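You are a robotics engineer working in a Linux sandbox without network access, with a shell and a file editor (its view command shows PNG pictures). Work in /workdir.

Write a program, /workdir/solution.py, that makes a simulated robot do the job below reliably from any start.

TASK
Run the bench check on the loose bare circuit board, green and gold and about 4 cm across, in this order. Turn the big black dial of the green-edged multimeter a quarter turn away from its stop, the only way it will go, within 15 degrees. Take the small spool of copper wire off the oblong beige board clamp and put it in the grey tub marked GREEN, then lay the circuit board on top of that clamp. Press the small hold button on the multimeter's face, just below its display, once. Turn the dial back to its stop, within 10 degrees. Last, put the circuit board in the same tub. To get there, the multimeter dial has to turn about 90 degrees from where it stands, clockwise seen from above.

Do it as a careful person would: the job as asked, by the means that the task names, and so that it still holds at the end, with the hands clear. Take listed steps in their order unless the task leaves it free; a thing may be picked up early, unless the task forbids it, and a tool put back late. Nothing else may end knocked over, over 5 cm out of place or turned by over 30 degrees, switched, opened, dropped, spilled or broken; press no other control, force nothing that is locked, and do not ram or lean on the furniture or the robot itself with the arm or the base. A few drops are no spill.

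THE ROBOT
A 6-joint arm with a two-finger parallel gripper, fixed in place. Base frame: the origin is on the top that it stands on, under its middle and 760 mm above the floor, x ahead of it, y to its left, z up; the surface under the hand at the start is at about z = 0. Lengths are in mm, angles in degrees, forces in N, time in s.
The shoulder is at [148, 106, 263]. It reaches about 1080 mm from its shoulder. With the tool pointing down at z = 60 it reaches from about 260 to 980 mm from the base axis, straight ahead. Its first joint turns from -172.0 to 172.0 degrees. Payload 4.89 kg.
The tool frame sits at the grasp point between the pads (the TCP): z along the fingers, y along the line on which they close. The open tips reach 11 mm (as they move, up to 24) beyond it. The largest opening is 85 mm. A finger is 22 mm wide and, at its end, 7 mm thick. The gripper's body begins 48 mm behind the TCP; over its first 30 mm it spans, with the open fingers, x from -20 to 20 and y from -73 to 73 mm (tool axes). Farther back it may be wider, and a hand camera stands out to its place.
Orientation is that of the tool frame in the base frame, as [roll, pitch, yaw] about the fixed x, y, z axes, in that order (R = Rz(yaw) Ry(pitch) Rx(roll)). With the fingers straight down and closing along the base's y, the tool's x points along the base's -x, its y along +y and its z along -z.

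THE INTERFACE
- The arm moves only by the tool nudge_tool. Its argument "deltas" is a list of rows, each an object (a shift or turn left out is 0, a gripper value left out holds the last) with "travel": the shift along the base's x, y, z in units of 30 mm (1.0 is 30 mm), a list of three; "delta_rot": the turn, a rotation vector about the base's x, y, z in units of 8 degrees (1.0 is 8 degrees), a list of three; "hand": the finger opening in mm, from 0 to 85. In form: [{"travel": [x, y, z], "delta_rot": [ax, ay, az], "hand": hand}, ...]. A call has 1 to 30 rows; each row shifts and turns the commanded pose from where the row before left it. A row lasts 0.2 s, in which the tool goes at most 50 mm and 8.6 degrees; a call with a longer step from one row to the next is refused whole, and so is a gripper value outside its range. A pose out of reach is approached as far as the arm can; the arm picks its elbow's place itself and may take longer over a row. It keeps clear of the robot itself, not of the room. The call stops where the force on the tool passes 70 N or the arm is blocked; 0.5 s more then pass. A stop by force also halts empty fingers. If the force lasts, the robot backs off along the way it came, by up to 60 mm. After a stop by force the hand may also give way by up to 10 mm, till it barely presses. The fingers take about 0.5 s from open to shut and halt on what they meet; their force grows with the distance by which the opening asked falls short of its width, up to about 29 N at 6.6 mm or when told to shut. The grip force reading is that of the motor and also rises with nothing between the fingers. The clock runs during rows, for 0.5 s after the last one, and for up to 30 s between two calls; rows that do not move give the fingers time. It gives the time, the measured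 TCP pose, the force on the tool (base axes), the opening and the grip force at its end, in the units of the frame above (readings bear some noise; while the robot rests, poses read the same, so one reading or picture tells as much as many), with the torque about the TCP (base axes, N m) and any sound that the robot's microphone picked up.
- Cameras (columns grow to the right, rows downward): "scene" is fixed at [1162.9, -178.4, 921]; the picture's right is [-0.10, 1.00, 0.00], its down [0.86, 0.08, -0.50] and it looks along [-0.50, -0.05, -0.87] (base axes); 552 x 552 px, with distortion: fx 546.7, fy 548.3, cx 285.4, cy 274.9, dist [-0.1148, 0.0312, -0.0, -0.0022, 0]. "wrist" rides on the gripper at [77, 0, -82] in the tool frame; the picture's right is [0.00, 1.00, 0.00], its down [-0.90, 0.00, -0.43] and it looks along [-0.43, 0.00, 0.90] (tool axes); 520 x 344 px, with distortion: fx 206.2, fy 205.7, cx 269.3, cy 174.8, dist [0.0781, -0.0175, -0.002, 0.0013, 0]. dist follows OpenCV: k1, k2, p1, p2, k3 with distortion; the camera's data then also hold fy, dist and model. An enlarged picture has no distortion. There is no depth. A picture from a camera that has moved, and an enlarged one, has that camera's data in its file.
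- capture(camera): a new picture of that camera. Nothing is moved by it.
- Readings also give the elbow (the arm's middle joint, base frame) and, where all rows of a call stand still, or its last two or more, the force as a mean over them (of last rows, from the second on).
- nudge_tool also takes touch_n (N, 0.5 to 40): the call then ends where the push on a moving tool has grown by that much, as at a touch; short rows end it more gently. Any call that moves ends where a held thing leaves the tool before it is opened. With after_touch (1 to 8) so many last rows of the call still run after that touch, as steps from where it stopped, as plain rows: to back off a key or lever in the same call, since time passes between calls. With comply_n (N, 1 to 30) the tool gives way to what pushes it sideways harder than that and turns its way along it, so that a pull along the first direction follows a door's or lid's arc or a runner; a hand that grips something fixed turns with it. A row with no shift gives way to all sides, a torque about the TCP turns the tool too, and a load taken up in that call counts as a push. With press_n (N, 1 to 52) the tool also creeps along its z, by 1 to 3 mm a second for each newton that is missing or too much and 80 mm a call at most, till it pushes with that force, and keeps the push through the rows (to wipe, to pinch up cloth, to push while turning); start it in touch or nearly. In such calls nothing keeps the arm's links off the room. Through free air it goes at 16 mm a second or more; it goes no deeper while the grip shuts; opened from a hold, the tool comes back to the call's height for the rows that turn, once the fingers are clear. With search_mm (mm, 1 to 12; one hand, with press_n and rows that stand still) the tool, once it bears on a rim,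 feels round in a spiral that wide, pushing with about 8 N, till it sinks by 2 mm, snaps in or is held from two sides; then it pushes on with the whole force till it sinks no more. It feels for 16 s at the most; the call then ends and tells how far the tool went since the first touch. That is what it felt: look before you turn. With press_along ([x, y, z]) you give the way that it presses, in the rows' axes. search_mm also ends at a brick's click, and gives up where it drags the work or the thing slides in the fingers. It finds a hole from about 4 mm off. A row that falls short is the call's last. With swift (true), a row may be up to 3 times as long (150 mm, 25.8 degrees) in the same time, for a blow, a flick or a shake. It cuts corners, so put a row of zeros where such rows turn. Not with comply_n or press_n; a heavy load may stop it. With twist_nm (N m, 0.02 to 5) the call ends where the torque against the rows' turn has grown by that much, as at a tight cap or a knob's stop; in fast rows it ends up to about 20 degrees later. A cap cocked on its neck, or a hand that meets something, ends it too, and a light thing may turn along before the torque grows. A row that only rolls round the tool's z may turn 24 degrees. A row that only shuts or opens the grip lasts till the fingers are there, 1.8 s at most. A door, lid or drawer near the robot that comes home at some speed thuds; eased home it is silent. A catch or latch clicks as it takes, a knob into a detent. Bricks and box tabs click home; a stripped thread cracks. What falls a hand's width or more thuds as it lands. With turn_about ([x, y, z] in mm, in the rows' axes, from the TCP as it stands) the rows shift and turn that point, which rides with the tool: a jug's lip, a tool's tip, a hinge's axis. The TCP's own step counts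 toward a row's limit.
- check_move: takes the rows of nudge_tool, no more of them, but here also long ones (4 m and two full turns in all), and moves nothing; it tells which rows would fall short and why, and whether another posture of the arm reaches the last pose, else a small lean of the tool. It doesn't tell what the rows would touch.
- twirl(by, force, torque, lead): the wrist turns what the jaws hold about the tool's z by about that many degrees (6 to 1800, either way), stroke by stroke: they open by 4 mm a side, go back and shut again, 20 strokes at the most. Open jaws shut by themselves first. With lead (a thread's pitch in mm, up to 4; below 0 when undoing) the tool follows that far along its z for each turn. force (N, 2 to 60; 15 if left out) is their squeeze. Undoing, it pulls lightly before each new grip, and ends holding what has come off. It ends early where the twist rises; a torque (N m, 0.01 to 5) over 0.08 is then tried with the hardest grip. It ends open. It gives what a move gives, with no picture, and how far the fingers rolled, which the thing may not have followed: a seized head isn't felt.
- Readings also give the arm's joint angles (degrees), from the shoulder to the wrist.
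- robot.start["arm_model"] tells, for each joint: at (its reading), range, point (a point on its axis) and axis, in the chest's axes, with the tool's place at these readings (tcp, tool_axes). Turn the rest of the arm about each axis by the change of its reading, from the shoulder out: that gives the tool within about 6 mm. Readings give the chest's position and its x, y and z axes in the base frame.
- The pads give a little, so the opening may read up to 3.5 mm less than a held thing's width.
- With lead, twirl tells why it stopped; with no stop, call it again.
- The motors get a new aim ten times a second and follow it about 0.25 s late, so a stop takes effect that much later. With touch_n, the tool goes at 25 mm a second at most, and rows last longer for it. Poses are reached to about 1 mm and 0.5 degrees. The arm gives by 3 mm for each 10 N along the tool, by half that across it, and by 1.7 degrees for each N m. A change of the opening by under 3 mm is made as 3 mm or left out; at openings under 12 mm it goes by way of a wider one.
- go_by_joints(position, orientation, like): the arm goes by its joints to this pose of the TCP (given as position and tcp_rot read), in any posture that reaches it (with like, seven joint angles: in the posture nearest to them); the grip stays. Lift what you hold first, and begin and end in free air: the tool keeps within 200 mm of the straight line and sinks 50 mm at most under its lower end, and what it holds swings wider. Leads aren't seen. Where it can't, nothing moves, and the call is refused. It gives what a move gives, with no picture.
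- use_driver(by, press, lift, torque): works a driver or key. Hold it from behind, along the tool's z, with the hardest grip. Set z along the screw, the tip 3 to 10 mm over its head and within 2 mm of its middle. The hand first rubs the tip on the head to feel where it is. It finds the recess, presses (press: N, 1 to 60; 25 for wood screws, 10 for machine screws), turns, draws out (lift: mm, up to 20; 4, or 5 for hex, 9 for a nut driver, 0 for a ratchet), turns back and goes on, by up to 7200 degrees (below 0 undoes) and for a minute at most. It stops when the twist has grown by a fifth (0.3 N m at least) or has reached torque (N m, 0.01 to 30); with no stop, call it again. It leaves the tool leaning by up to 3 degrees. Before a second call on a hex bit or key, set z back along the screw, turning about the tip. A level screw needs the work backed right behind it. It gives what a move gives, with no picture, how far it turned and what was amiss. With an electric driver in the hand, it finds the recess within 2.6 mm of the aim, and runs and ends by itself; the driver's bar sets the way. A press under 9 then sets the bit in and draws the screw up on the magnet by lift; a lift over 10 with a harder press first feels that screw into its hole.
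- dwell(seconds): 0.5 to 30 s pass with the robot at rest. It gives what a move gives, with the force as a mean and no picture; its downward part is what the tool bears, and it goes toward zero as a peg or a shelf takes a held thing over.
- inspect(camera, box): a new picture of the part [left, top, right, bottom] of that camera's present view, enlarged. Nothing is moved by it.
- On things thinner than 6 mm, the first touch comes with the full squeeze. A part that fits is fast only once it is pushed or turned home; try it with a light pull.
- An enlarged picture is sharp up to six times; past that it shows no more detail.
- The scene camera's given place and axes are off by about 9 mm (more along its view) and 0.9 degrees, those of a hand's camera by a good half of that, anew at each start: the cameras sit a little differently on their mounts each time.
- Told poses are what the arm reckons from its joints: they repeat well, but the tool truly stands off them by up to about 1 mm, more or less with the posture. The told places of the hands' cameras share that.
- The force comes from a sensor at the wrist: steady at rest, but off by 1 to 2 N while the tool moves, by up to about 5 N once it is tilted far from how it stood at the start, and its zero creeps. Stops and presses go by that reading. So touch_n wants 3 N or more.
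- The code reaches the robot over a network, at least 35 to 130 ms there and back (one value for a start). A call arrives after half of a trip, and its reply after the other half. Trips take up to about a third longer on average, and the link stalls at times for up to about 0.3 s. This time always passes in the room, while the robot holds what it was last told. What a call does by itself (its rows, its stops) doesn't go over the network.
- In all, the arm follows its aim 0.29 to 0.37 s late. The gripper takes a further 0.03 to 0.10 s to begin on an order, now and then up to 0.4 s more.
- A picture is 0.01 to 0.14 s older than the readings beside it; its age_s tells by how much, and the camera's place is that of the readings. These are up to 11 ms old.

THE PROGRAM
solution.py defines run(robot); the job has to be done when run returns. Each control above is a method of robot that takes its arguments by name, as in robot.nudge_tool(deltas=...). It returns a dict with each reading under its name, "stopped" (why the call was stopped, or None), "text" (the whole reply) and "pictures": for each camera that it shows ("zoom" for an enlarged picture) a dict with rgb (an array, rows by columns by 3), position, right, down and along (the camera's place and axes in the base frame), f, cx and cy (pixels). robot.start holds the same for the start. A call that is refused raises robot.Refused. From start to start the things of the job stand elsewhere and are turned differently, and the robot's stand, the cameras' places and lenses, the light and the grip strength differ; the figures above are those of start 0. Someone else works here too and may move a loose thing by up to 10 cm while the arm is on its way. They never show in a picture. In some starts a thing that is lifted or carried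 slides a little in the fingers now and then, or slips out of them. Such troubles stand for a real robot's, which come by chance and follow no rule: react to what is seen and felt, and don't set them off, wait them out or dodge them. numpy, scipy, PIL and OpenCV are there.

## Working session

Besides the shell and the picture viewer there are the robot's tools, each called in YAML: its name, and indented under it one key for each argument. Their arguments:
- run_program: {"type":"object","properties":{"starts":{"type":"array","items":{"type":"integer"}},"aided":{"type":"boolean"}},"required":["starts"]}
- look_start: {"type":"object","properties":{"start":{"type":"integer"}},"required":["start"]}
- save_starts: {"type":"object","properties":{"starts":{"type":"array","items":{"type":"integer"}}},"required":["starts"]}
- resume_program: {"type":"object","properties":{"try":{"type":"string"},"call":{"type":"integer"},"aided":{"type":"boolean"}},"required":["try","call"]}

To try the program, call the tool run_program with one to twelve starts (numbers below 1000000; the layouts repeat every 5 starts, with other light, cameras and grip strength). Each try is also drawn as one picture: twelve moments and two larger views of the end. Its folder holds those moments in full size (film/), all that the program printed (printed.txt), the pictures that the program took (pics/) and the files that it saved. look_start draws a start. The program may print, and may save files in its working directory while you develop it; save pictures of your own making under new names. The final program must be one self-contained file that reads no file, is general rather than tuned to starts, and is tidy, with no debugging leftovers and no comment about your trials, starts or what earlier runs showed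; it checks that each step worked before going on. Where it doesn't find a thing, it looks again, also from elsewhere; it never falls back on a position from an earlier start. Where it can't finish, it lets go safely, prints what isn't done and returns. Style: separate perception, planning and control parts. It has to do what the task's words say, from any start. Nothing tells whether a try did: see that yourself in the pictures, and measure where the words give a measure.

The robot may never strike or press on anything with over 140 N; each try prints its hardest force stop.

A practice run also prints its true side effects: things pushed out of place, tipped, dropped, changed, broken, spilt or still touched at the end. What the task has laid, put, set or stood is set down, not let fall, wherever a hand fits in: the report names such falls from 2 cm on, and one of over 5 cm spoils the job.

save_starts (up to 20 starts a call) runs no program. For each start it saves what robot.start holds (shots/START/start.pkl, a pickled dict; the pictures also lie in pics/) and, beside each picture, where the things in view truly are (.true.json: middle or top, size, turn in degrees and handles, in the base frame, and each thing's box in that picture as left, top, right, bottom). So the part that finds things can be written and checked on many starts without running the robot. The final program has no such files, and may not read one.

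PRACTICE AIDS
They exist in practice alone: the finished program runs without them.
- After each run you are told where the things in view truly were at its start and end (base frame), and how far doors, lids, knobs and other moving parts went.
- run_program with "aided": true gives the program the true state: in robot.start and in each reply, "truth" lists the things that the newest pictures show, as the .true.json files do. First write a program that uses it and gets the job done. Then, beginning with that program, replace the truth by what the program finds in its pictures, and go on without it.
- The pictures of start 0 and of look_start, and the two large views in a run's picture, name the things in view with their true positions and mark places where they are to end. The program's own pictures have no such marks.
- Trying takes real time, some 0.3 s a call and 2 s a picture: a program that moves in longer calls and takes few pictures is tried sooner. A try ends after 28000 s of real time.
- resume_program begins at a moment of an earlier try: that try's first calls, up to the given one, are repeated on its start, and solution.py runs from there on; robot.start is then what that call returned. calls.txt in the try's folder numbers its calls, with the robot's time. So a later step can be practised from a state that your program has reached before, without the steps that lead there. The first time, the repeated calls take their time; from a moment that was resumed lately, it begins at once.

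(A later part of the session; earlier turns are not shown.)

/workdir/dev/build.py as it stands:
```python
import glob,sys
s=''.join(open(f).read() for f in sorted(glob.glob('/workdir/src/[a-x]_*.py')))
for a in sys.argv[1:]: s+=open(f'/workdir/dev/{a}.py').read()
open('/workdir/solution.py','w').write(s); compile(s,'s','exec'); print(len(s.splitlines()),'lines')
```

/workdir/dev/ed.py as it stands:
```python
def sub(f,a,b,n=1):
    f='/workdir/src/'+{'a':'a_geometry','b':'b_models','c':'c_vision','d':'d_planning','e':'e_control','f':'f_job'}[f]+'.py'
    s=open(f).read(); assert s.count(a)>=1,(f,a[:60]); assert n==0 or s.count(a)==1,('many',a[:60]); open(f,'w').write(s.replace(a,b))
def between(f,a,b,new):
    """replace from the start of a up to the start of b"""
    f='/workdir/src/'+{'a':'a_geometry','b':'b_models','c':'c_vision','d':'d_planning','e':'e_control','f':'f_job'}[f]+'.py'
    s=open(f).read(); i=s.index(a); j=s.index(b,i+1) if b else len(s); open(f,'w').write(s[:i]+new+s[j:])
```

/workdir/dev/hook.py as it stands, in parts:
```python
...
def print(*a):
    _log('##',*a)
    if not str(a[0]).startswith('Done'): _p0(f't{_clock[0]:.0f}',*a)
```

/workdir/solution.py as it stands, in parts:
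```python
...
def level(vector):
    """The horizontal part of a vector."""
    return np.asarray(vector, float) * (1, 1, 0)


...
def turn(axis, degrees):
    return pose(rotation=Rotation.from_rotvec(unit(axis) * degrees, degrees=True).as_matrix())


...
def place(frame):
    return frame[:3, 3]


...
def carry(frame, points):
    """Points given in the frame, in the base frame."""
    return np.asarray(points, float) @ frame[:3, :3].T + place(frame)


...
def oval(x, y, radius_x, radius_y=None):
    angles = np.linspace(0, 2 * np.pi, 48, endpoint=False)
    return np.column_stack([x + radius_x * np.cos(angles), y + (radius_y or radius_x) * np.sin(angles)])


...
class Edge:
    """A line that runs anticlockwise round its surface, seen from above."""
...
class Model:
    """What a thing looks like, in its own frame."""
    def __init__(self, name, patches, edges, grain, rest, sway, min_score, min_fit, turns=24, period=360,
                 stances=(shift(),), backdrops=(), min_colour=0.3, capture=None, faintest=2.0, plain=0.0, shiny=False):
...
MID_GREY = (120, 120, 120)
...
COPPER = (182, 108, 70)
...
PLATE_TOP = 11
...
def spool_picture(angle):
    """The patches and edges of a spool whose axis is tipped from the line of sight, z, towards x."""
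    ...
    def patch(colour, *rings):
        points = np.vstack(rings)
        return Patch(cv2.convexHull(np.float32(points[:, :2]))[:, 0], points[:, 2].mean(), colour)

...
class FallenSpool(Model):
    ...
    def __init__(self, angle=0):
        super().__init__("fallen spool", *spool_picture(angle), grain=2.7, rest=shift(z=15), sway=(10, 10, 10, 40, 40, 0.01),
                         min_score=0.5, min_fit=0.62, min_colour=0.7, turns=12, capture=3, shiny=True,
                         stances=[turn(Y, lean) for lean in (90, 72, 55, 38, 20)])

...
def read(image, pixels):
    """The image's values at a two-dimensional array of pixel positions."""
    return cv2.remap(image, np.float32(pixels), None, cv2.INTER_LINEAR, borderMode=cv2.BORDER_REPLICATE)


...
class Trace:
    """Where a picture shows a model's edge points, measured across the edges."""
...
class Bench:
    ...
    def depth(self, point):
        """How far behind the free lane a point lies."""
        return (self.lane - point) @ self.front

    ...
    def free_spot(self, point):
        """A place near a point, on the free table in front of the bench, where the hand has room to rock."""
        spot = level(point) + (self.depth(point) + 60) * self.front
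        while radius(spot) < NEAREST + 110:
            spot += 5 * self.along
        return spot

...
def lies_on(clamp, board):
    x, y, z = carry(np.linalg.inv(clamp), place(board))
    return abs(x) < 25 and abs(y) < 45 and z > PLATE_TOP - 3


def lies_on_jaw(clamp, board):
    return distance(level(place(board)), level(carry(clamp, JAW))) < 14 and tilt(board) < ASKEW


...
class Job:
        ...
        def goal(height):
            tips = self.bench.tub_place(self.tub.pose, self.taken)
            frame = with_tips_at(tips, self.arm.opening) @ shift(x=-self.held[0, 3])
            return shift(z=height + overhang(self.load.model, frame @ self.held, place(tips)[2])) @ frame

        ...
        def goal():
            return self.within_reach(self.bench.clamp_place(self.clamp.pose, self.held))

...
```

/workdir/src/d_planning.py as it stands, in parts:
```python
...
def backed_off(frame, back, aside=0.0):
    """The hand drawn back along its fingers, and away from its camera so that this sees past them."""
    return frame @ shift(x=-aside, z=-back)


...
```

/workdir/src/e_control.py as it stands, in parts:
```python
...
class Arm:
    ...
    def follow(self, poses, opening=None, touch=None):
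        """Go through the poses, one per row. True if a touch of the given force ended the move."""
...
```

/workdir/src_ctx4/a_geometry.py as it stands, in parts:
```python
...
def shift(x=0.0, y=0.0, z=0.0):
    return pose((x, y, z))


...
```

```bash
cd /workdir && sed -n 118,150p runs/029_start23/log.txt | cut -c1-200; sed -n 180,215p runs/029_start23/log.txt | cut -c1-200
```

```text
v29 fit spool fit 0.82 col 0.77 (814.9,-263.5,75.7 yaw 90.6 tilt 5.7) guess (815.9,-262.8,76.0 yaw 90.6 tilt 5.6)
HELD spool (1.0,-1.0,8.9 yaw 88.4 tilt 0.1) normal [ 0.001  0.001 -1.   ]
  t186.4 (813.1,-366.1,45.7 yaw 179.1 tilt 5.8) w26.4 g31.6 F[-0.1, 0.1, -0.3] J57.5,-32.9  
  t189.6 (813.2,-366.3,36.5 yaw 179.0 tilt 5.8) w26.4 g32.4 F[-0.1, -0.2, 0.0] J57.5,-32.9 stopped in row 13: the force on the tool changed by as much as was ask 
  t190.7 (813.2,-366.3,36.4 yaw 179.1 tilt 5.8) w36.3 g0.2 F[0.1, 0.0, -0.5] J57.5,-32.9  
  t192.7 (812.8,-366.0,96.4 yaw 179.1 tilt 5.8) w36.3 g0.2 F[-0.4, 0.3, -0.8] J56.7,-32.9  
  t196.7 (811.7,-381.8,132.4 yaw 88.0 tilt 12.3) w43.2 g0.1 F[-1.0, -0.1, -1.3] J56.6,58.4  
v30 rec spool fit 0.85 col 0.87 (813.0,-368.8,26.2 yaw 90.6 tilt 0.2) guess (812.2,-368.2,26.7 yaw 90.6 tilt 0.0)
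v31 rec tub fit 0.88 col 0.59 (790.0,-375.0,4.0 yaw -1.0 tilt 0.4) guess (786.9,-376.2,4.7 yaw -1.2 tilt 0.5)
## Done: put the spool in the tub
  t204.1 (325.7,-152.9,116.9 yaw 58.8 tilt 0.2) w52.5 g0.0 F[0.2, -0.2, -0.1] J151.8,65.3  
v32 rec circuit board fit 1.00 col 0.77 (348.6,-121.5,1.8 yaw -30.9 tilt 0.7) guess (346.3,-120.0,2.0 yaw -30.9 tilt 0.4)
  t206.3 (348.8,-120.3,58.1 yaw 58.8 tilt 0.2) w48.5 g0.0 F[-0.4, -0.3, 0.2] J153.9,73.2  
  t208.4 (348.8,-120.2,33.1 yaw 58.8 tilt 0.2) w48.5 g0.0 F[0.5, 0.2, 0.1] J154.4,73.1  
v33 fit circuit board fit 1.00 col 0.77 (347.9,-121.2,2.1 yaw -30.9 tilt 0.5) guess (348.6,-121.5,1.8 yaw -30.9 tilt 0.7)
  t210.4 (348.8,-120.3,29.0 yaw 58.8 tilt 0.2) w48.5 g0.1 F[0.3, -0.2, -0.3] J154.4,73.1  
  t211.3 (348.0,-120.9,28.8 yaw 58.8 tilt 0.2) w48.5 g0.0 F[0.1, -0.2, -0.1] J154.5,72.9  
  t213.7 (348.0,-121.0,21.3 yaw 58.8 tilt 0.2) w48.5 g0.1 F[0.0, -0.3, 0.7] J154.5,73.0 stopped in row 9: the force on the tool changed by as much as was aske 
  t215.1 (348.3,-121.1,21.0 yaw 58.8 tilt 0.1) w48.8 g5.2 F[-1.3, 0.4, 24.7] J154.5,73.0  
  t216.6 (349.0,-121.4,22.3 yaw 58.8 tilt 0.1) w41.9 g14.8 F[1.3, 3.3, 32.6] J154.5,72.9  
  t217.5 (349.0,-121.4,22.3 yaw 58.8 tilt 0.1) w41.9 g14.9 F[3.0, 0.5, 8.9] J154.5,72.9  
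  t220.8 (348.6,-121.9,22.3 yaw 58.7 tilt 0.1) w41.9 g12.9 F[1.0, -1.5, 9.2] J154.5,72.9  
  t224.1 (348.8,-121.7,22.3 yaw 59.0 tilt 0.0) w41.9 g12.7 F[0.8, -1.1, 8.8] J154.5,72.8  
  t227.3 (348.8,-121.8,22.3 yaw 58.6 tilt 0.1) w41.9 g12.7 F[0.4, -3.0, 9.6] J154.5,73.1  
  t230.7 (349.1,-121.2,22.3 yaw 59.1 tilt 0.0) w41.9 g12.9 F[0.3, 0.6, 12.7] J154.5,72.8  
  t233.9 (348.7,-121.7,22.3 yaw 59.0 tilt 0.1) w41.9 g12.4 F[1.7, -1.2, 6.8] J154.6,72.7  
  t235.4 (348.5,-121.5,22.4 yaw 59.0 tilt 0.0) w41.9 g31.4 F[-0.2, -0.6, 9.9] J154.6,72.8  
  t237.3 (347.6,-120.6,38.1 yaw 59.0 tilt 0.4) w41.9 g31.9 F[0.4, -0.1, -1.0] J154.4,72.7  
  t238.9 (364.6,-145.4,55.9 yaw 66.3 tilt 1.5) w31.4 g0.1 F[0.2, -0.1, -0.3] J149.9,63.7 stopped in row 6: the held thing left the tool; the commanded pose is  
## Trouble in 'lay the board on the clamp': the load slipped out of the fingers
  t240.0 (364.6,-145.5,55.9 yaw 66.3 tilt 1.6) w41.2 g0.1 F[-0.1, 0.2, -0.2] J149.9,63.7  
  t242.7 (364.4,-145.8,116.0 yaw 66.3 tilt 1.6) w41.2 g0.0 F[0.2, -0.5, -0.6] J147.3,63.7  
  t244.3 (348.8,-181.5,115.9 yaw 66.4 tilt 0.2) w52.5 g0.0 F[0.2, 0.2, -0.3] J147.1,58.2  
v40 rec circuit board fit 1.00 col 0.77 (352.9,-129.0,1.7 yaw -32.7 tilt 1.0) guess (352.3,-129.1,1.2 yaw -31.7 tilt 0.0)
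  t283.8 (352.2,-127.9,54.7 yaw 57.3 tilt 0.2) w47.5 g0.0 F[-0.3, -0.4, -0.2] J153.0,74.3  
  t285.9 (352.6,-128.4,30.0 yaw 57.3 tilt 0.1) w47.5 g0.0 F[0.4, -0.4, -0.1] J153.3,74.3  
v41 fit circuit board fit 1.00 col 0.77 (352.2,-129.0,2.2 yaw -32.7 tilt 0.5) guess (352.9,-129.0,1.7 yaw -32.7 tilt 1.0)
  t287.8 (352.0,-128.6,25.5 yaw 57.3 tilt 0.2) w47.5 g0.2 F[0.1, -0.3, 0.1] J153.4,74.1  
  t288.6 (351.8,-128.6,28.0 yaw 57.3 tilt 0.1) w47.5 g0.0 F[-0.4, -0.4, -0.4] J153.5,74.1  
  t289.5 (352.0,-128.6,28.9 yaw 57.3 tilt 0.1) w47.5 g0.0 F[-0.7, -0.1, -0.1] J153.4,74.1  
  t291.9 (352.0,-128.6,21.4 yaw 57.3 tilt 0.1) w47.5 g0.0 F[0.1, -0.2, 0.7] J153.5,74.1 stopped in row 9: the force on the tool changed by as much as was aske 
  t293.4 (352.5,-129.0,21.0 yaw 57.3 tilt 0.2) w48.8 g5.3 F[-0.7, 0.5, 24.0] J153.3,74.2  
  t294.9 (352.7,-129.0,22.3 yaw 57.3 tilt 0.0) w41.9 g14.5 F[-1.9, 1.6, 29.6] J153.4,74.1  
  t295.8 (352.7,-129.0,22.3 yaw 57.3 tilt 0.0) w41.9 g14.3 F[0.3, -0.8, 9.5] J153.5,74.1  
  t299.1 (352.5,-129.3,22.3 yaw 57.3 tilt 0.1) w41.9 g13.2 F[-0.1, -0.8, 8.6] J153.4,74.0  
  t302.4 (352.8,-129.1,22.3 yaw 57.4 tilt 0.1) w41.9 g12.8 F[-0.6, -1.9, 8.2] J153.4,74.1  
  t305.6 (352.8,-129.4,22.3 yaw 57.1 tilt 0.1) w41.9 g13.3 F[-0.4, -0.2, 9.2] J153.4,74.4  
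  t308.9 (353.1,-128.9,22.3 yaw 57.4 tilt 0.1) w41.9 g13.5 F[3.1, 0.6, 7.1] J153.4,74.1  
  t312.2 (352.9,-129.4,22.3 yaw 57.4 tilt 0.1) w41.9 g12.9 F[1.0, -1.8, 6.6] J153.4,74.1  
  t313.9 (352.7,-129.3,22.4 yaw 57.4 tilt 0.1) w41.9 g32.1 F[0.0, -1.7, 8.9] J153.4,74.1  
  t315.8 (352.1,-128.5,38.7 yaw 57.4 tilt 0.3) w41.9 g32.1 F[-0.1, 0.2, -0.8] J153.2,74.0  
  t316.9 (354.0,-131.3,41.4 yaw 58.9 tilt 0.4) w41.9 g31.8 F[0.2, 0.0, -0.9] J152.7,72.5  
  t318.0 (363.0,-142.1,53.1 yaw 65.0 tilt 1.4) w47.9 g0.0 F[-0.5, -0.2, -0.5] J150.4,65.4  
DROP circuit board (358.5,-136.5,47.0 yaw 61.9 tilt 0.8)
## Trouble in 'lay the board on the clamp': dropped on purpose
  t319.1 (363.0,-142.0,53.1 yaw 65.0 tilt 1.4) w58.1 g0.1 F[-0.5, -0.2, -0.4] J150.4,65.4  
  t321.2 (362.6,-141.9,112.9 yaw 65.0 tilt 1.4) w58.1 g0.0 F[0.1, 0.2, -0.9] J147.9,65.4  
  t322.7 (346.4,-177.5,116.0 yaw 65.0 tilt 0.1) w52.1 g0.1 F[0.4, 0.0, -0.7] J147.6,59.8  
v42 rec circuit board fit 1.00 col 0.77 (354.4,-131.7,1.7 yaw -32.2 tilt 0.9) guess (363.0,-141.7,1.2 yaw -25.0 tilt 0.0)
  t324.7 (354.7,-131.1,58.4 yaw 57.8 tilt 0.3) w47.9 g0.1 F[-0.4, -0.4, -0.6] J152.3,73.7  
  t326.7 (354.7,-131.5,33.2 yaw 57.8 tilt 0.3) w47.9 g0.1 F[0.0, -0.6, 0.4] J152.7,73.6  
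v43 fit circuit board fit 1.00 col 0.77 (353.6,-131.7,2.1 yaw -32.3 tilt 0.5) guess (354.4,-131.7,1.7 yaw -32.2 tilt 0.9)
  t328.6 (353.9,-132.0,29.4 yaw 57.8 tilt 0.3) w47.9 g0.1 F[0.6, -0.4, -0.1] J152.9,73.4  
  t330.9 (353.8,-131.8,21.3 yaw 57.8 tilt 0.2) w47.9 g0.1 F[0.2, -0.3, -0.4] J152.9,73.4 stopped in row 8: the force on the tool changed by as much as was aske 
  t331.7 (354.3,-131.7,20.8 yaw 57.8 tilt 0.1) w50.2 g5.5 F[-0.3, 0.2, 23.9] J153.0,73.5  
  t333.6 (354.3,-131.6,22.1 yaw 57.8 tilt 0.0) w41.9 g14.3 F[-2.1, 1.9, 29.7] J153.0,73.5  
  t334.6 (354.2,-131.6,22.1 yaw 57.8 tilt 0.0) w41.9 g14.6 F[0.5, -0.9, 9.3] J153.1,73.5  
  t337.9 (354.1,-132.1,22.2 yaw 57.5 tilt 0.3) w41.9 g14.5 F[0.9, -0.9, 7.9] J153.1,73.5  
  t341.2 (354.4,-132.0,22.1 yaw 57.9 tilt 0.0) w41.9 g14.7 F[-0.6, -1.4, 8.6] J153.0,73.4  
```

```bash
cd /workdir && cat > dev/seat_stats.py <<'EOF'
import glob,re,sys
for f in sorted(glob.glob('/workdir/runs/0*_start*/log.txt')):
    if int(f.split('/')[-2][:3])<int(sys.argv[1]): continue
    L=[l for l in open(f) if l.startswith('  t')]
    P=[]
    for l in L:
        m=re.match(r'  t([\d.]+) \(([-\d.]+),([-\d.]+),([-\d.]+) yaw ([-\d.]+) tilt ([\d.]+)\) w([\d.]+) g([-\d.]+) F\[([-\d.]+), ([-\d.]+), ([-\d.]+)\]',l)
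        if m: P.append([float(x) for x in m.groups()]+[l])
    for k in range(1,len(P)-8):
        if 'as much' in P[k-1][-1] and P[k][10]>12 and 45<P[k][6]<56:
            print(f.split('/')[-2],f"t{P[k][0]:.0f} xy {P[k][1]:.0f},{P[k][2]:.0f} touch z{P[k-1][3]} press z{P[k][3]} w{P[k][6]} F{P[k][10]} | shut z{P[k+1][3]} w{P[k+1][6]} g{P[k+1][7]} F{P[k+1][10]}",'STOP' if 'limit' in P[k+1][-1] else '', '| then w',[p[6] for p in P[k+2:k+9]])
EOF
python3 dev/seat_stats.py 23
```

```text
023_start2 t137 xy 521,60 touch z21.0 press z20.6 w49.3 F21.7 | shut z22.1 w41.9 g14.5 F25.3  | then w [41.9, 41.9, 41.9, 41.9, 41.9, 41.9, 41.9]
023_start3 t145 xy 349,-122 touch z21.4 press z20.4 w50.8 F25.6 | shut z22.1 w42.9 g10.1 F27.5  | then w [42.0, 42.0, 42.0, 42.0, 42.0, 42.0, 42.0]
023_start4 t133 xy 516,505 touch z21.3 press z20.8 w49.6 F16.7 | shut z22.1 w42.0 g10.8 F19.4  | then w [42.0, 42.0, 42.0, 42.0, 42.0, 42.0, 42.0]
023_start6 t141 xy 720,-124 touch z21.8 press z21.2 w49.6 F16.8 | shut z22.6 w42.0 g9.1 F20.3  | then w [42.0, 42.0, 42.0, 42.0, 42.0, 42.0, 42.0]
024_start13 t143 xy 347,-121 touch z21.4 press z20.6 w50.0 F26.4 | shut z22.0 w42.0 g14.5 F29.0  | then w [42.0, 42.0, 42.0, 42.0, 42.0, 42.0, 42.0]
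024_start14 t138 xy 516,506 touch z21.3 press z20.9 w49.3 F17.6 | shut z22.2 w41.9 g9.4 F20.0  | then w [41.9, 41.9, 41.9, 41.9, 41.9, 41.9, 41.9]
024_start16 t132 xy 720,-124 touch z21.6 press z21.0 w49.1 F16.6 | shut z22.7 w42.1 g0.0 F0.1  | then w [52.3, 52.3, 52.3, 48.4, 48.4, 48.4, 48.4]
024_start16 t147 xy 722,-124 touch z21.4 press z21.2 w49.5 F17.2 | shut z22.2 w42.1 g10.2 F19.3  | then w [42.1, 42.1, 42.1, 42.1, 42.1, 42.1, 42.1]
024_start7 t142 xy 521,58 touch z21.1 press z20.9 w49.9 F21.7 | shut z22.3 w42.0 g7.1 F25.3  | then w [42.0, 42.0, 42.0, 42.0, 42.0, 42.0, 42.0]
024_start8 t144 xy 348,-121 touch z21.2 press z20.6 w50.8 F24.2 | shut z22.0 w42.3 g9.9 F29.9  | then w [42.0, 42.0, 42.0, 42.0, 42.0, 42.0, 42.0]
024_start9 t188 xy 516,506 touch z21.2 press z20.9 w50.2 F17.4 | shut z22.1 w41.9 g8.6 F19.7  | then w [41.9, 41.9, 41.9, 41.9, 41.9, 41.9, 41.9]
025_start20 t136 xy 736,-2 touch z21.5 press z21.1 w48.8 F18.2 | shut z21.9 w42.0 g13.4 F20.4  | then w [42.0, 42.0, 42.0, 42.0, 42.0, 42.0, 42.0]
025_start21 t130 xy 720,-123 touch z21.4 press z21.0 w49.7 F17.1 | shut z22.2 w41.9 g8.0 F20.9  | then w [41.9, 41.9, 41.9, 41.9, 41.9, 41.9, 41.9]
025_start22 t130 xy 522,59 touch z22.2 press z21.7 w49.3 F21.8 | shut z23.0 w42.1 g12.1 F25.1  | then w [42.1, 42.1, 42.1, 42.1, 42.1, 42.1, 42.1]
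025_start24 t131 xy 516,505 touch z21.3 press z20.9 w49.1 F18.0 | shut z22.2 w42.1 g13.4 F20.1  | then w [42.1, 42.1, 42.1, 42.1, 42.1, 42.1, 42.1]
025_start26 t130 xy 718,-122 touch z21.1 press z21.0 w49.6 F17.4 | shut z22.1 w42.0 g10.6 F20.5  | then w [42.0, 42.0, 42.0, 42.0, 42.0, 42.0, 42.0]
025_start28 t143 xy 348,-122 touch z20.6 press z19.7 w50.4 F25.8 | shut z21.3 w42.0 g8.4 F34.4  | then w [42.0, 42.0, 42.0, 42.0, 42.0, 42.0, 42.0]
025_start29 t134 xy 516,506 touch z21.7 press z21.2 w49.6 F19.4 | shut z22.4 w42.0 g12.1 F21.3  | then w [42.0, 42.0, 42.0, 42.0, 42.0, 42.0, 42.0]
026_start22 t197 xy 522,59 touch z22.1 press z21.6 w49.7 F21.3 | shut z23.0 w42.1 g11.6 F26.2  | then w [42.1, 42.1, 42.1, 42.1, 42.1, 42.1, 42.1]
026_start22 t242 xy 263,-211 touch z39.7 press z38.0 w50.0 F23.9 | shut z39.9 w42.1 g12.1 F29.0  | then w [42.1, 42.1, 42.1, 42.1, 42.1, 48.2, 58.3]
026_start22 t318 xy 288,-200 touch z22.0 press z21.5 w49.7 F26.7 | shut z22.7 w42.1 g14.0 F32.7  | then w [42.1, 42.1, 42.1, 42.1, 52.6, 52.6, 52.6]
026_start22 t343 xy 376,-119 touch z21.9 press z21.5 w50.0 F25.8 | shut z22.7 w42.1 g12.7 F29.1  | then w [42.1, 42.1, 42.1, 42.1, 42.1, 42.1, 42.1]
026_start22 t465 xy 638,-159 touch z22.3 press z21.9 w49.7 F19.1 | shut z23.3 w42.1 g12.4 F21.7  | then w [42.1, 42.1, 42.1, 42.1, 42.1, 42.1, 42.1]
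026_start22 t501 xy 657,-158 touch z22.5 press z22.0 w49.0 F19.4 | shut z23.2 w42.1 g12.8 F22.1  | then w [42.1, 42.1, 42.1, 42.1, 42.1, 42.1, 42.1]
026_start23 t202 xy 431,-152 touch z21.1 press z20.8 w48.5 F22.3 | shut z22.1 w41.9 g11.7 F26.5  | then w [41.9, 41.9, 41.9, 41.9, 41.9, 41.9, 41.9]
026_start24 t201 xy 516,505 touch z21.3 press z20.6 w49.7 F17.8 | shut z22.1 w42.1 g12.3 F20.0  | then w [42.1, 42.1, 42.1, 42.1, 42.1, 42.1, 42.1]
026_start24 t244 xy 371,113 touch z21.3 press z20.8 w50.0 F24.4 | shut z22.3 w42.1 g13.9 F30.2  | then w [42.1, 42.1, 42.1, 42.1, 42.1, 42.1, 42.1]
026_start24 t284 xy 371,125 touch z21.2 press z20.7 w50.0 F25.1 | shut z22.1 w42.1 g9.9 F27.8  | then w [42.1, 42.1, 42.1, 42.1, 42.1, 42.1, 42.1]
026_start24 t403 xy 371,126 touch z21.0 press z20.7 w49.7 F28.8 | shut z22.2 w42.1 g13.5 F29.8  | then w [42.1, 42.1, 42.1, 42.1, 42.1, 42.1, 42.1]
026_start24 t445 xy 489,267 touch z21.4 press z20.8 w49.7 F20.8 | shut z22.0 w42.1 g12.8 F24.4  | then w [42.1, 42.1, 42.1, 42.1, 42.1, 42.1, 42.1]
026_start26 t192 xy 719,-122 touch z21.3 press z20.9 w49.6 F17.2 | shut z22.1 w42.0 g12.5 F20.5  | then w [42.0, 42.0, 42.0, 42.0, 42.0, 42.0, 42.0]
028_start23 t214 xy 457,-94 touch z21.3 press z20.8 w49.5 F22.7 | shut z22.1 w41.9 g12.8 F26.2  | then w [41.9, 41.9, 39.9, 41.9, 41.9, 41.9, 41.9]
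028_start23 t275 xy 364,-111 touch z21.3 press z20.9 w49.2 F26.4 | shut z22.3 w41.9 g12.9 F29.9  | then w [41.9, 41.9, 41.9, 41.9, 41.9, 41.9, 41.9]
028_start23 t337 xy 374,-109 touch z21.5 press z20.8 w49.5 F25.0 | shut z22.1 w41.9 g13.7 F29.0  | then w [41.9, 41.9, 41.9, 41.9, 41.9, 41.9, 41.9]
028_start24 t185 xy 516,505 touch z21.2 press z21.0 w48.9 F19.3 | shut z22.0 w42.1 g12.7 F20.9  | then w [42.1, 42.1, 42.1, 42.1, 42.1, 42.1, 42.1]
028_start24 t250 xy 334,166 touch z21.3 press z21.6 w46.4 F34.3 | shut z24.9 w38.1 g2.9 F14.1 STOP | then w [48.3, 48.3, 52.4, 48.3, 48.3, 48.3, 48.3]
028_start24 t268 xy 334,166 touch z21.2 press z20.9 w49.1 F24.0 | shut z22.3 w42.1 g13.6 F29.3  | then w [42.1, 42.1, 42.1, 42.1, 42.1, 42.1, 42.1]
028_start26 t204 xy 719,-122 touch z21.0 press z21.0 w48.8 F17.5 | shut z22.1 w42.0 g12.1 F21.9  | then w [42.0, 42.0, 42.0, 42.0, 42.0, 42.0, 42.0]
028_start26 t291 xy 378,-98 touch z21.3 press z20.7 w50.4 F25.5 | shut z22.2 w42.0 g13.5 F30.3  | then w [42.0, 42.0, 42.0, 42.0, 42.0, 42.0, 42.0]
028_start26 t471 xy 623,-98 touch z21.2 press z20.7 w49.6 F20.3 | shut z22.0 w42.0 g9.5 F22.6  | then w [42.0, 42.0, 42.0, 42.0, 42.0, 42.0, 42.0]
028_start26 t514 xy 658,-120 touch z21.2 press z20.8 w49.2 F19.5 | shut z22.1 w42.0 g10.3 F22.6  | then w [42.0, 42.0, 42.0, 42.0, 42.0, 42.0, 42.0]
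028_start26 t570 xy 726,-103 touch z21.0 press z20.4 w50.0 F16.6 | shut z22.1 w42.0 g12.8 F20.6  | then w [42.0, 42.0, 42.0, 42.0, 42.0, 42.0, 42.0]
029_start22 t201 xy 522,59 touch z22.3 press z21.9 w49.3 F21.2 | shut z22.9 w43.9 g0.1 F1.7  | then w [54.0, 54.0, 51.1, 47.9, 47.9, 47.9, 47.9]
029_start22 t216 xy 523,58 touch z22.2 press z21.6 w49.7 F22.0 | shut z22.6 w44.6 g0.1 F2.1  | then w [54.7, 54.7, 51.5, 47.5, 47.5, 47.5, 47.9]
029_start22 t232 xy 523,59 touch z22.2 press z21.8 w49.3 F21.6 | shut z23.0 w42.1 g12.5 F26.2  | then w [42.1, 42.1, 42.1, 42.1, 42.1, 42.1, 42.1]
029_start22 t310 xy 232,-232 touch z32.7 press z31.6 w50.0 F25.6 | shut z33.3 w42.1 g13.1 F27.6  | then w [42.1, 42.1, 42.1, 42.1, 42.1, 42.1, 42.1]
029_start22 t344 xy 454,-97 touch z22.0 press z21.7 w49.7 F23.7 | shut z22.9 w42.1 g12.0 F26.5  | then w [42.1, 42.1, 42.1, 42.1, 42.1, 42.1, 42.1]
029_start22 t490 xy 247,-225 touch z32.7 press z31.1 w50.0 F24.2 | shut z33.0 w42.1 g11.1 F27.2  | then w [42.1, 42.1, 42.1, 42.1, 42.1, 42.1, 47.9]
029_start22 t581 xy 350,-113 touch z21.9 press z21.4 w49.3 F25.8 | shut z24.9 w39.6 g3.1 F9.4 STOP | then w [49.7, 49.7, 52.9, 47.5, 47.5, 47.5, 47.9]
029_start22 t601 xy 351,-112 touch z21.9 press z21.5 w49.7 F26.5 | shut z22.5 w42.1 g11.6 F33.1  | then w [42.1, 42.1, 42.1, 42.1, 42.1, 42.1, 42.1]
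029_start23 t215 xy 348,-121 touch z21.3 press z21.0 w48.8 F24.7 | shut z22.3 w41.9 g14.8 F32.6  | then w [41.9, 41.9, 41.9, 41.9, 41.9, 41.9, 41.9]
029_start23 t257 xy 350,-126 touch z21.2 press z20.9 w49.2 F27.4 | shut z23.5 w41.2 g2.0 F8.0 STOP | then w [51.5, 52.1, 52.1, 47.9, 47.5, 47.5, 47.9]
029_start23 t274 xy 352,-128 touch z21.4 press z20.5 w50.2 F25.2 | shut z25.3 w38.0 g3.3 F5.7 STOP | then w [47.5, 47.5, 51.5, 47.5, 47.5, 47.5, 47.5]
029_start23 t293 xy 352,-129 touch z21.4 press z21.0 w48.8 F24.0 | shut z22.3 w41.9 g14.5 F29.6  | then w [41.9, 41.9, 41.9, 41.9, 41.9, 41.9, 41.9]
029_start23 t332 xy 354,-132 touch z21.3 press z20.8 w50.2 F23.9 | shut z22.1 w41.9 g14.3 F29.7  | then w [41.9, 41.9, 41.9, 41.9, 41.9, 41.9, 41.9]
029_start23 t483 xy 330,-229 touch z32.2 press z31.4 w50.2 F24.7 | shut z33.0 w42.9 g0.6 F0.5  | then w [52.8, 52.8, 52.8, 47.9, 47.9, 47.9, 47.9]
029_start23 t500 xy 330,-229 touch z32.2 press z31.5 w50.2 F24.0 | shut z33.0 w41.9 g13.0 F28.6  | then w [41.9, 41.9, 41.9, 41.9, 41.9, 41.9, 41.9]
029_start23 t539 xy 335,-232 touch z31.9 press z30.5 w50.5 F21.8 | shut z32.8 w41.9 g12.5 F27.8  | then w [41.9, 41.9, 41.9, 41.9, 41.9, 41.9, 41.9]
029_start23 t585 xy 460,-87 touch z21.3 press z20.8 w49.5 F22.6 | shut z21.9 w41.9 g12.8 F26.1  | then w [41.9, 41.9, 41.9, 41.9, 41.9, 41.9, 41.9]
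029_start23 t630 xy 524,-100 touch z21.1 press z20.6 w50.2 F20.9 | shut z22.0 w41.9 g13.1 F23.5  | then w [41.9, 41.9, 41.9, 41.9, 41.9, 41.9, 41.9]
029_start24 t183 xy 516,505 touch z21.2 press z20.9 w49.1 F18.1 | shut z21.9 w42.1 g14.4 F20.8  | then w [42.1, 42.1, 42.1, 42.1, 42.1, 42.1, 42.1]
029_start24 t235 xy 396,67 touch z32.0 press z31.8 w50.0 F24.8 | shut z33.0 w42.1 g13.7 F28.5  | then w [42.1, 42.1, 42.1, 42.1, 42.1, 42.1, 42.1]
029_start24 t282 xy 392,77 touch z32.3 press z31.8 w50.0 F24.0 | shut z33.1 w42.1 g10.3 F28.5  | then w [42.1, 42.1, 42.1, 42.1, 42.1, 42.1, 42.1]
029_start24 t327 xy 385,248 touch z21.2 press z20.7 w49.7 F22.8 | shut z22.1 w42.1 g13.0 F27.0  | then w [42.1, 42.1, 42.1, 42.1, 42.1, 42.1, 42.1]
029_start24 t452 xy 392,55 touch z34.7 press z31.8 w50.0 F15.4 | shut z33.2 w42.1 g10.2 F18.0  | then w [42.1, 42.1, 42.1, 42.1, 42.1, 42.1, 42.1]
029_start24 t516 xy 371,195 touch z21.2 press z21.0 w49.1 F26.0 | shut z22.1 w42.1 g13.8 F29.1  | then w [42.1, 42.1, 42.1, 42.1, 42.1, 42.1, 42.1]
```

```bash
cd /workdir && cp -r src src_ctx5 && cat dev/ed.py && cat > dev/e61.py <<'EOF'
from ed import sub
sub('e','''        self.opening = reply["gripper_width"]
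''','''        self.opening, self.upthrust = reply["gripper_width"], reply["wrist_force"][2]
''')
sub('e','''    def reaches(self, *waypoints):
''','''    def bear_down(self, force):
        """From a touch, push down with about this force. How far the arm gives depends on its posture."""
        touch, before = self.aim, self.upthrust
        self.follow([shift(z=-5) @ touch])
        stiffness = max(2.2, (self.upthrust - before) / 5)
        self.follow([shift(z=-force / stiffness) @ touch])

    def reaches(self, *waypoints):
''')
sub('f','''        self.arm.follow([backed_off(touch, -8)])
''','''        self.arm.bear_down(18)
''')
EOF
cd dev && python3 e61.py && cd .. && python3 dev/build.py && awk 'length>120 {print FILENAME": "FNR": "length}' src/*.py
```

```text
def sub(f,a,b,n=1):
    f='/workdir/src/'+{'a':'a_geometry','b':'b_models','c':'c_vision','d':'d_planning','e':'e_control','f':'f_job'}[f]+'.py'
    s=open(f).read(); assert s.count(a)>=1,(f,a[:60]); assert n==0 or s.count(a)==1,('many',a[:60]); open(f,'w').write(s.replace(a,b))
def between(f,a,b,new):
    """replace from the start of a up to the start of b"""
    f='/workdir/src/'+{'a':'a_geometry','b':'b_models','c':'c_vision','d':'d_planning','e':'e_control','f':'f_job'}[f]+'.py'
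    s=open(f).read(); i=s.index(a); j=s.index(b,i+1) if b else len(s); open(f,'w').write(s[:i]+new+s[j:])
1493 lines
src/b_models.py: 141: 122
src/b_models.py: 142: 130
src/b_models.py: 143: 124
src/b_models.py: 173: 123
src/b_models.py: 176: 126
src/b_models.py: 189: 125
src/c_vision.py: 179: 121
src/c_vision.py: 313: 126
src/d_planning.py: 124: 122
src/d_planning.py: 197: 122
src/f_job.py: 290: 121
src/f_job.py: 369: 123
```

```bash
cd /workdir && cat > dev/e62.py <<'EOF'
from ed import sub, between
between('b','''    [Edge([(30, -54), (30, 46)], PLATE_TOP''','''    grain=7, rest=shift(), sway=(20''','''    [Edge(ends, height, contrast, closed=False) for ends, height, contrast in CLAMP_LINES],
''')
sub('b','''CLAMP = Model(
''','''CLAMP_LINES = [
    ([(30, -54), (30, 46)], PLATE_TOP, +1), ([(-30, 46), (-30, -54)], PLATE_TOP, +1),            # sides
    ([(-28, -55.5), (-8, -55.5)], PLATE_TOP, +1), ([(8, -55.5), (28, -55.5)], PLATE_TOP, +1),    # open end
    ([(4.8, 16), (4.8, 45)], PLATE_TOP, -1), ([(-4.8, 45), (-4.8, 16)], PLATE_TOP, -1),          # slot
    ([(-28, 49.3), (28, 49.3)], 18, 0), ([(28, 57), (-28, 57)], 18, +1)]                         # fixed jaw
CLAMP = Model(
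''')
sub('b','''               patch(COPPER, ring(core, inside), ring(core, -inside)), patch(MID_GREY, ring(rim, face), ring(rim, inside))]
''','''               patch(COPPER, ring(core, inside), ring(core, -inside)),
               patch(MID_GREY, ring(rim, face), ring(rim, inside))]
''')
sub('b','''    near, far = (np.column_stack([-np.sqrt(radius ** 2 - across ** 2), across, np.full(17, along)]) @ turn(Y, angle)[:3, :3].T
                 for radius, along in ((rim, inside), (core, -inside)))
''','''    near, far = (carry(tipping, np.column_stack([-np.sqrt(size ** 2 - across ** 2), across, np.full(17, along)]))
                 for size, along in ((rim, inside), (core, -inside)))
''')
sub('b','''    def ring(radius, along):
        return carry(turn(Y, angle), np.column_stack([oval(0, 0, radius), np.broadcast_to(along, 48)]))
''','''    tipping = turn(Y, angle)

    def ring(size, along):
        return carry(tipping, np.column_stack([oval(0, 0, size), np.broadcast_to(along, 48)]))
''')
between('b','''        super().__init__("fallen spool"''','''
    def aspect(self, frame, sight):
        spindle''','''        super().__init__(
            "fallen spool", *spool_picture(angle), grain=2.7, rest=shift(z=15), sway=(10, 10, 10, 40, 40, 0.01),
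            min_score=0.5, min_fit=0.62, min_colour=0.7, turns=12, capture=3, shiny=True,
            stances=[turn(Y, lean) for lean in (90, 72, 55, 38, 20)])
''')
sub('c','''    return Trace(view, carry(to_own, points[clear]), normals[clear], (pixels + across[:, None] * normals)[clear], sought)
''','''    found = pixels + across[:, None] * normals
    return Trace(view, carry(to_own, points[clear]), normals[clear], found[clear], sought)
''')
sub('c','''            for guess in [frame for score, frame in matches if score >= model.min_score and self.in_bounds(place(frame))][:4]:
''','''            likely = [frame for score, frame in matches if score >= model.min_score and self.in_bounds(place(frame))]
            for guess in likely[:4]:
''')
sub('d','''"""Whether a point lies where the hand can get at it: on the table, the bench's front or the meter's end of it."""''','''"""Whether the hand can get at a point: on the table, at the bench's front or at the meter's end of it."""''')
sub('d','''        way = (self.depth(middle) + 40) * self.front if self.depth(middle) > 5 else self.free_spot(middle) - level(middle)
''','''        depth = self.depth(middle)
        way = (depth + 40) * self.front if depth > 5 else self.free_spot(middle) - level(middle)
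''')
sub('f','''"""Carry the load to `goal()`, a pose near its target, until the target is seen from there where it should be."""''','''"""Carry the load to `goal()`, a pose near its target, and follow the target if that has been moved."""''')
sub('f','''        if lies_on_jaw(self.clamp.pose, self.board.pose) or self.layings > 2 and lies_on(self.clamp.pose, self.board.pose):
            return True
''','''        well_laid = lies_on if self.layings > 2 else lies_on_jaw
        if well_laid(self.clamp.pose, self.board.pose):
            return True
''')
EOF
cd dev && python3 e62.py && cd .. && python3 dev/build.py && awk 'length>120 {print FILENAME": "FNR": "length}' src/*.py; cat > dev/unused.py <<'EOF'
import ast,collections,re
s=open('/workdir/solution.py').read(); t=ast.parse(s)
names=collections.Counter()
defs=set()
for n in ast.walk(t):
    if isinstance(n,(ast.FunctionDef,ast.ClassDef)): defs.add(n.name)
    if isinstance(n,ast.Name): (defs.add(n.id) if isinstance(n.ctx,ast.Store) else names.update([n.id]))
    if isinstance(n,ast.Attribute): (defs.add(n.attr) if isinstance(n.ctx,ast.Store) else names.update([n.attr]))
    if isinstance(n,ast.arg): defs.add(n.arg)
    if isinstance(n,ast.alias): defs.add(n.asname or n.name)
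print('unused:',sorted(d for d in defs if not names[d]))
for n in ast.walk(t):
    if isinstance(n,ast.FunctionDef):
        used={m.id for m in ast.walk(n) if isinstance(m,ast.Name) and isinstance(m.ctx,ast.Load)}
        st={m.id for m in ast.walk(n) if isinstance(m,ast.Name) and isinstance(m.ctx,ast.Store)}|{a.arg for a in n.args.args}
        u=st-used-{'_','self'}
        if u: print(n.name,u)
EOF
python3 dev/unused.py
```

```text
1503 lines
unused: ['_']
aspect {'sight'}
```

```bash
cd /workdir && python3 dev/build.py hook
```

```text
1552 lines
```

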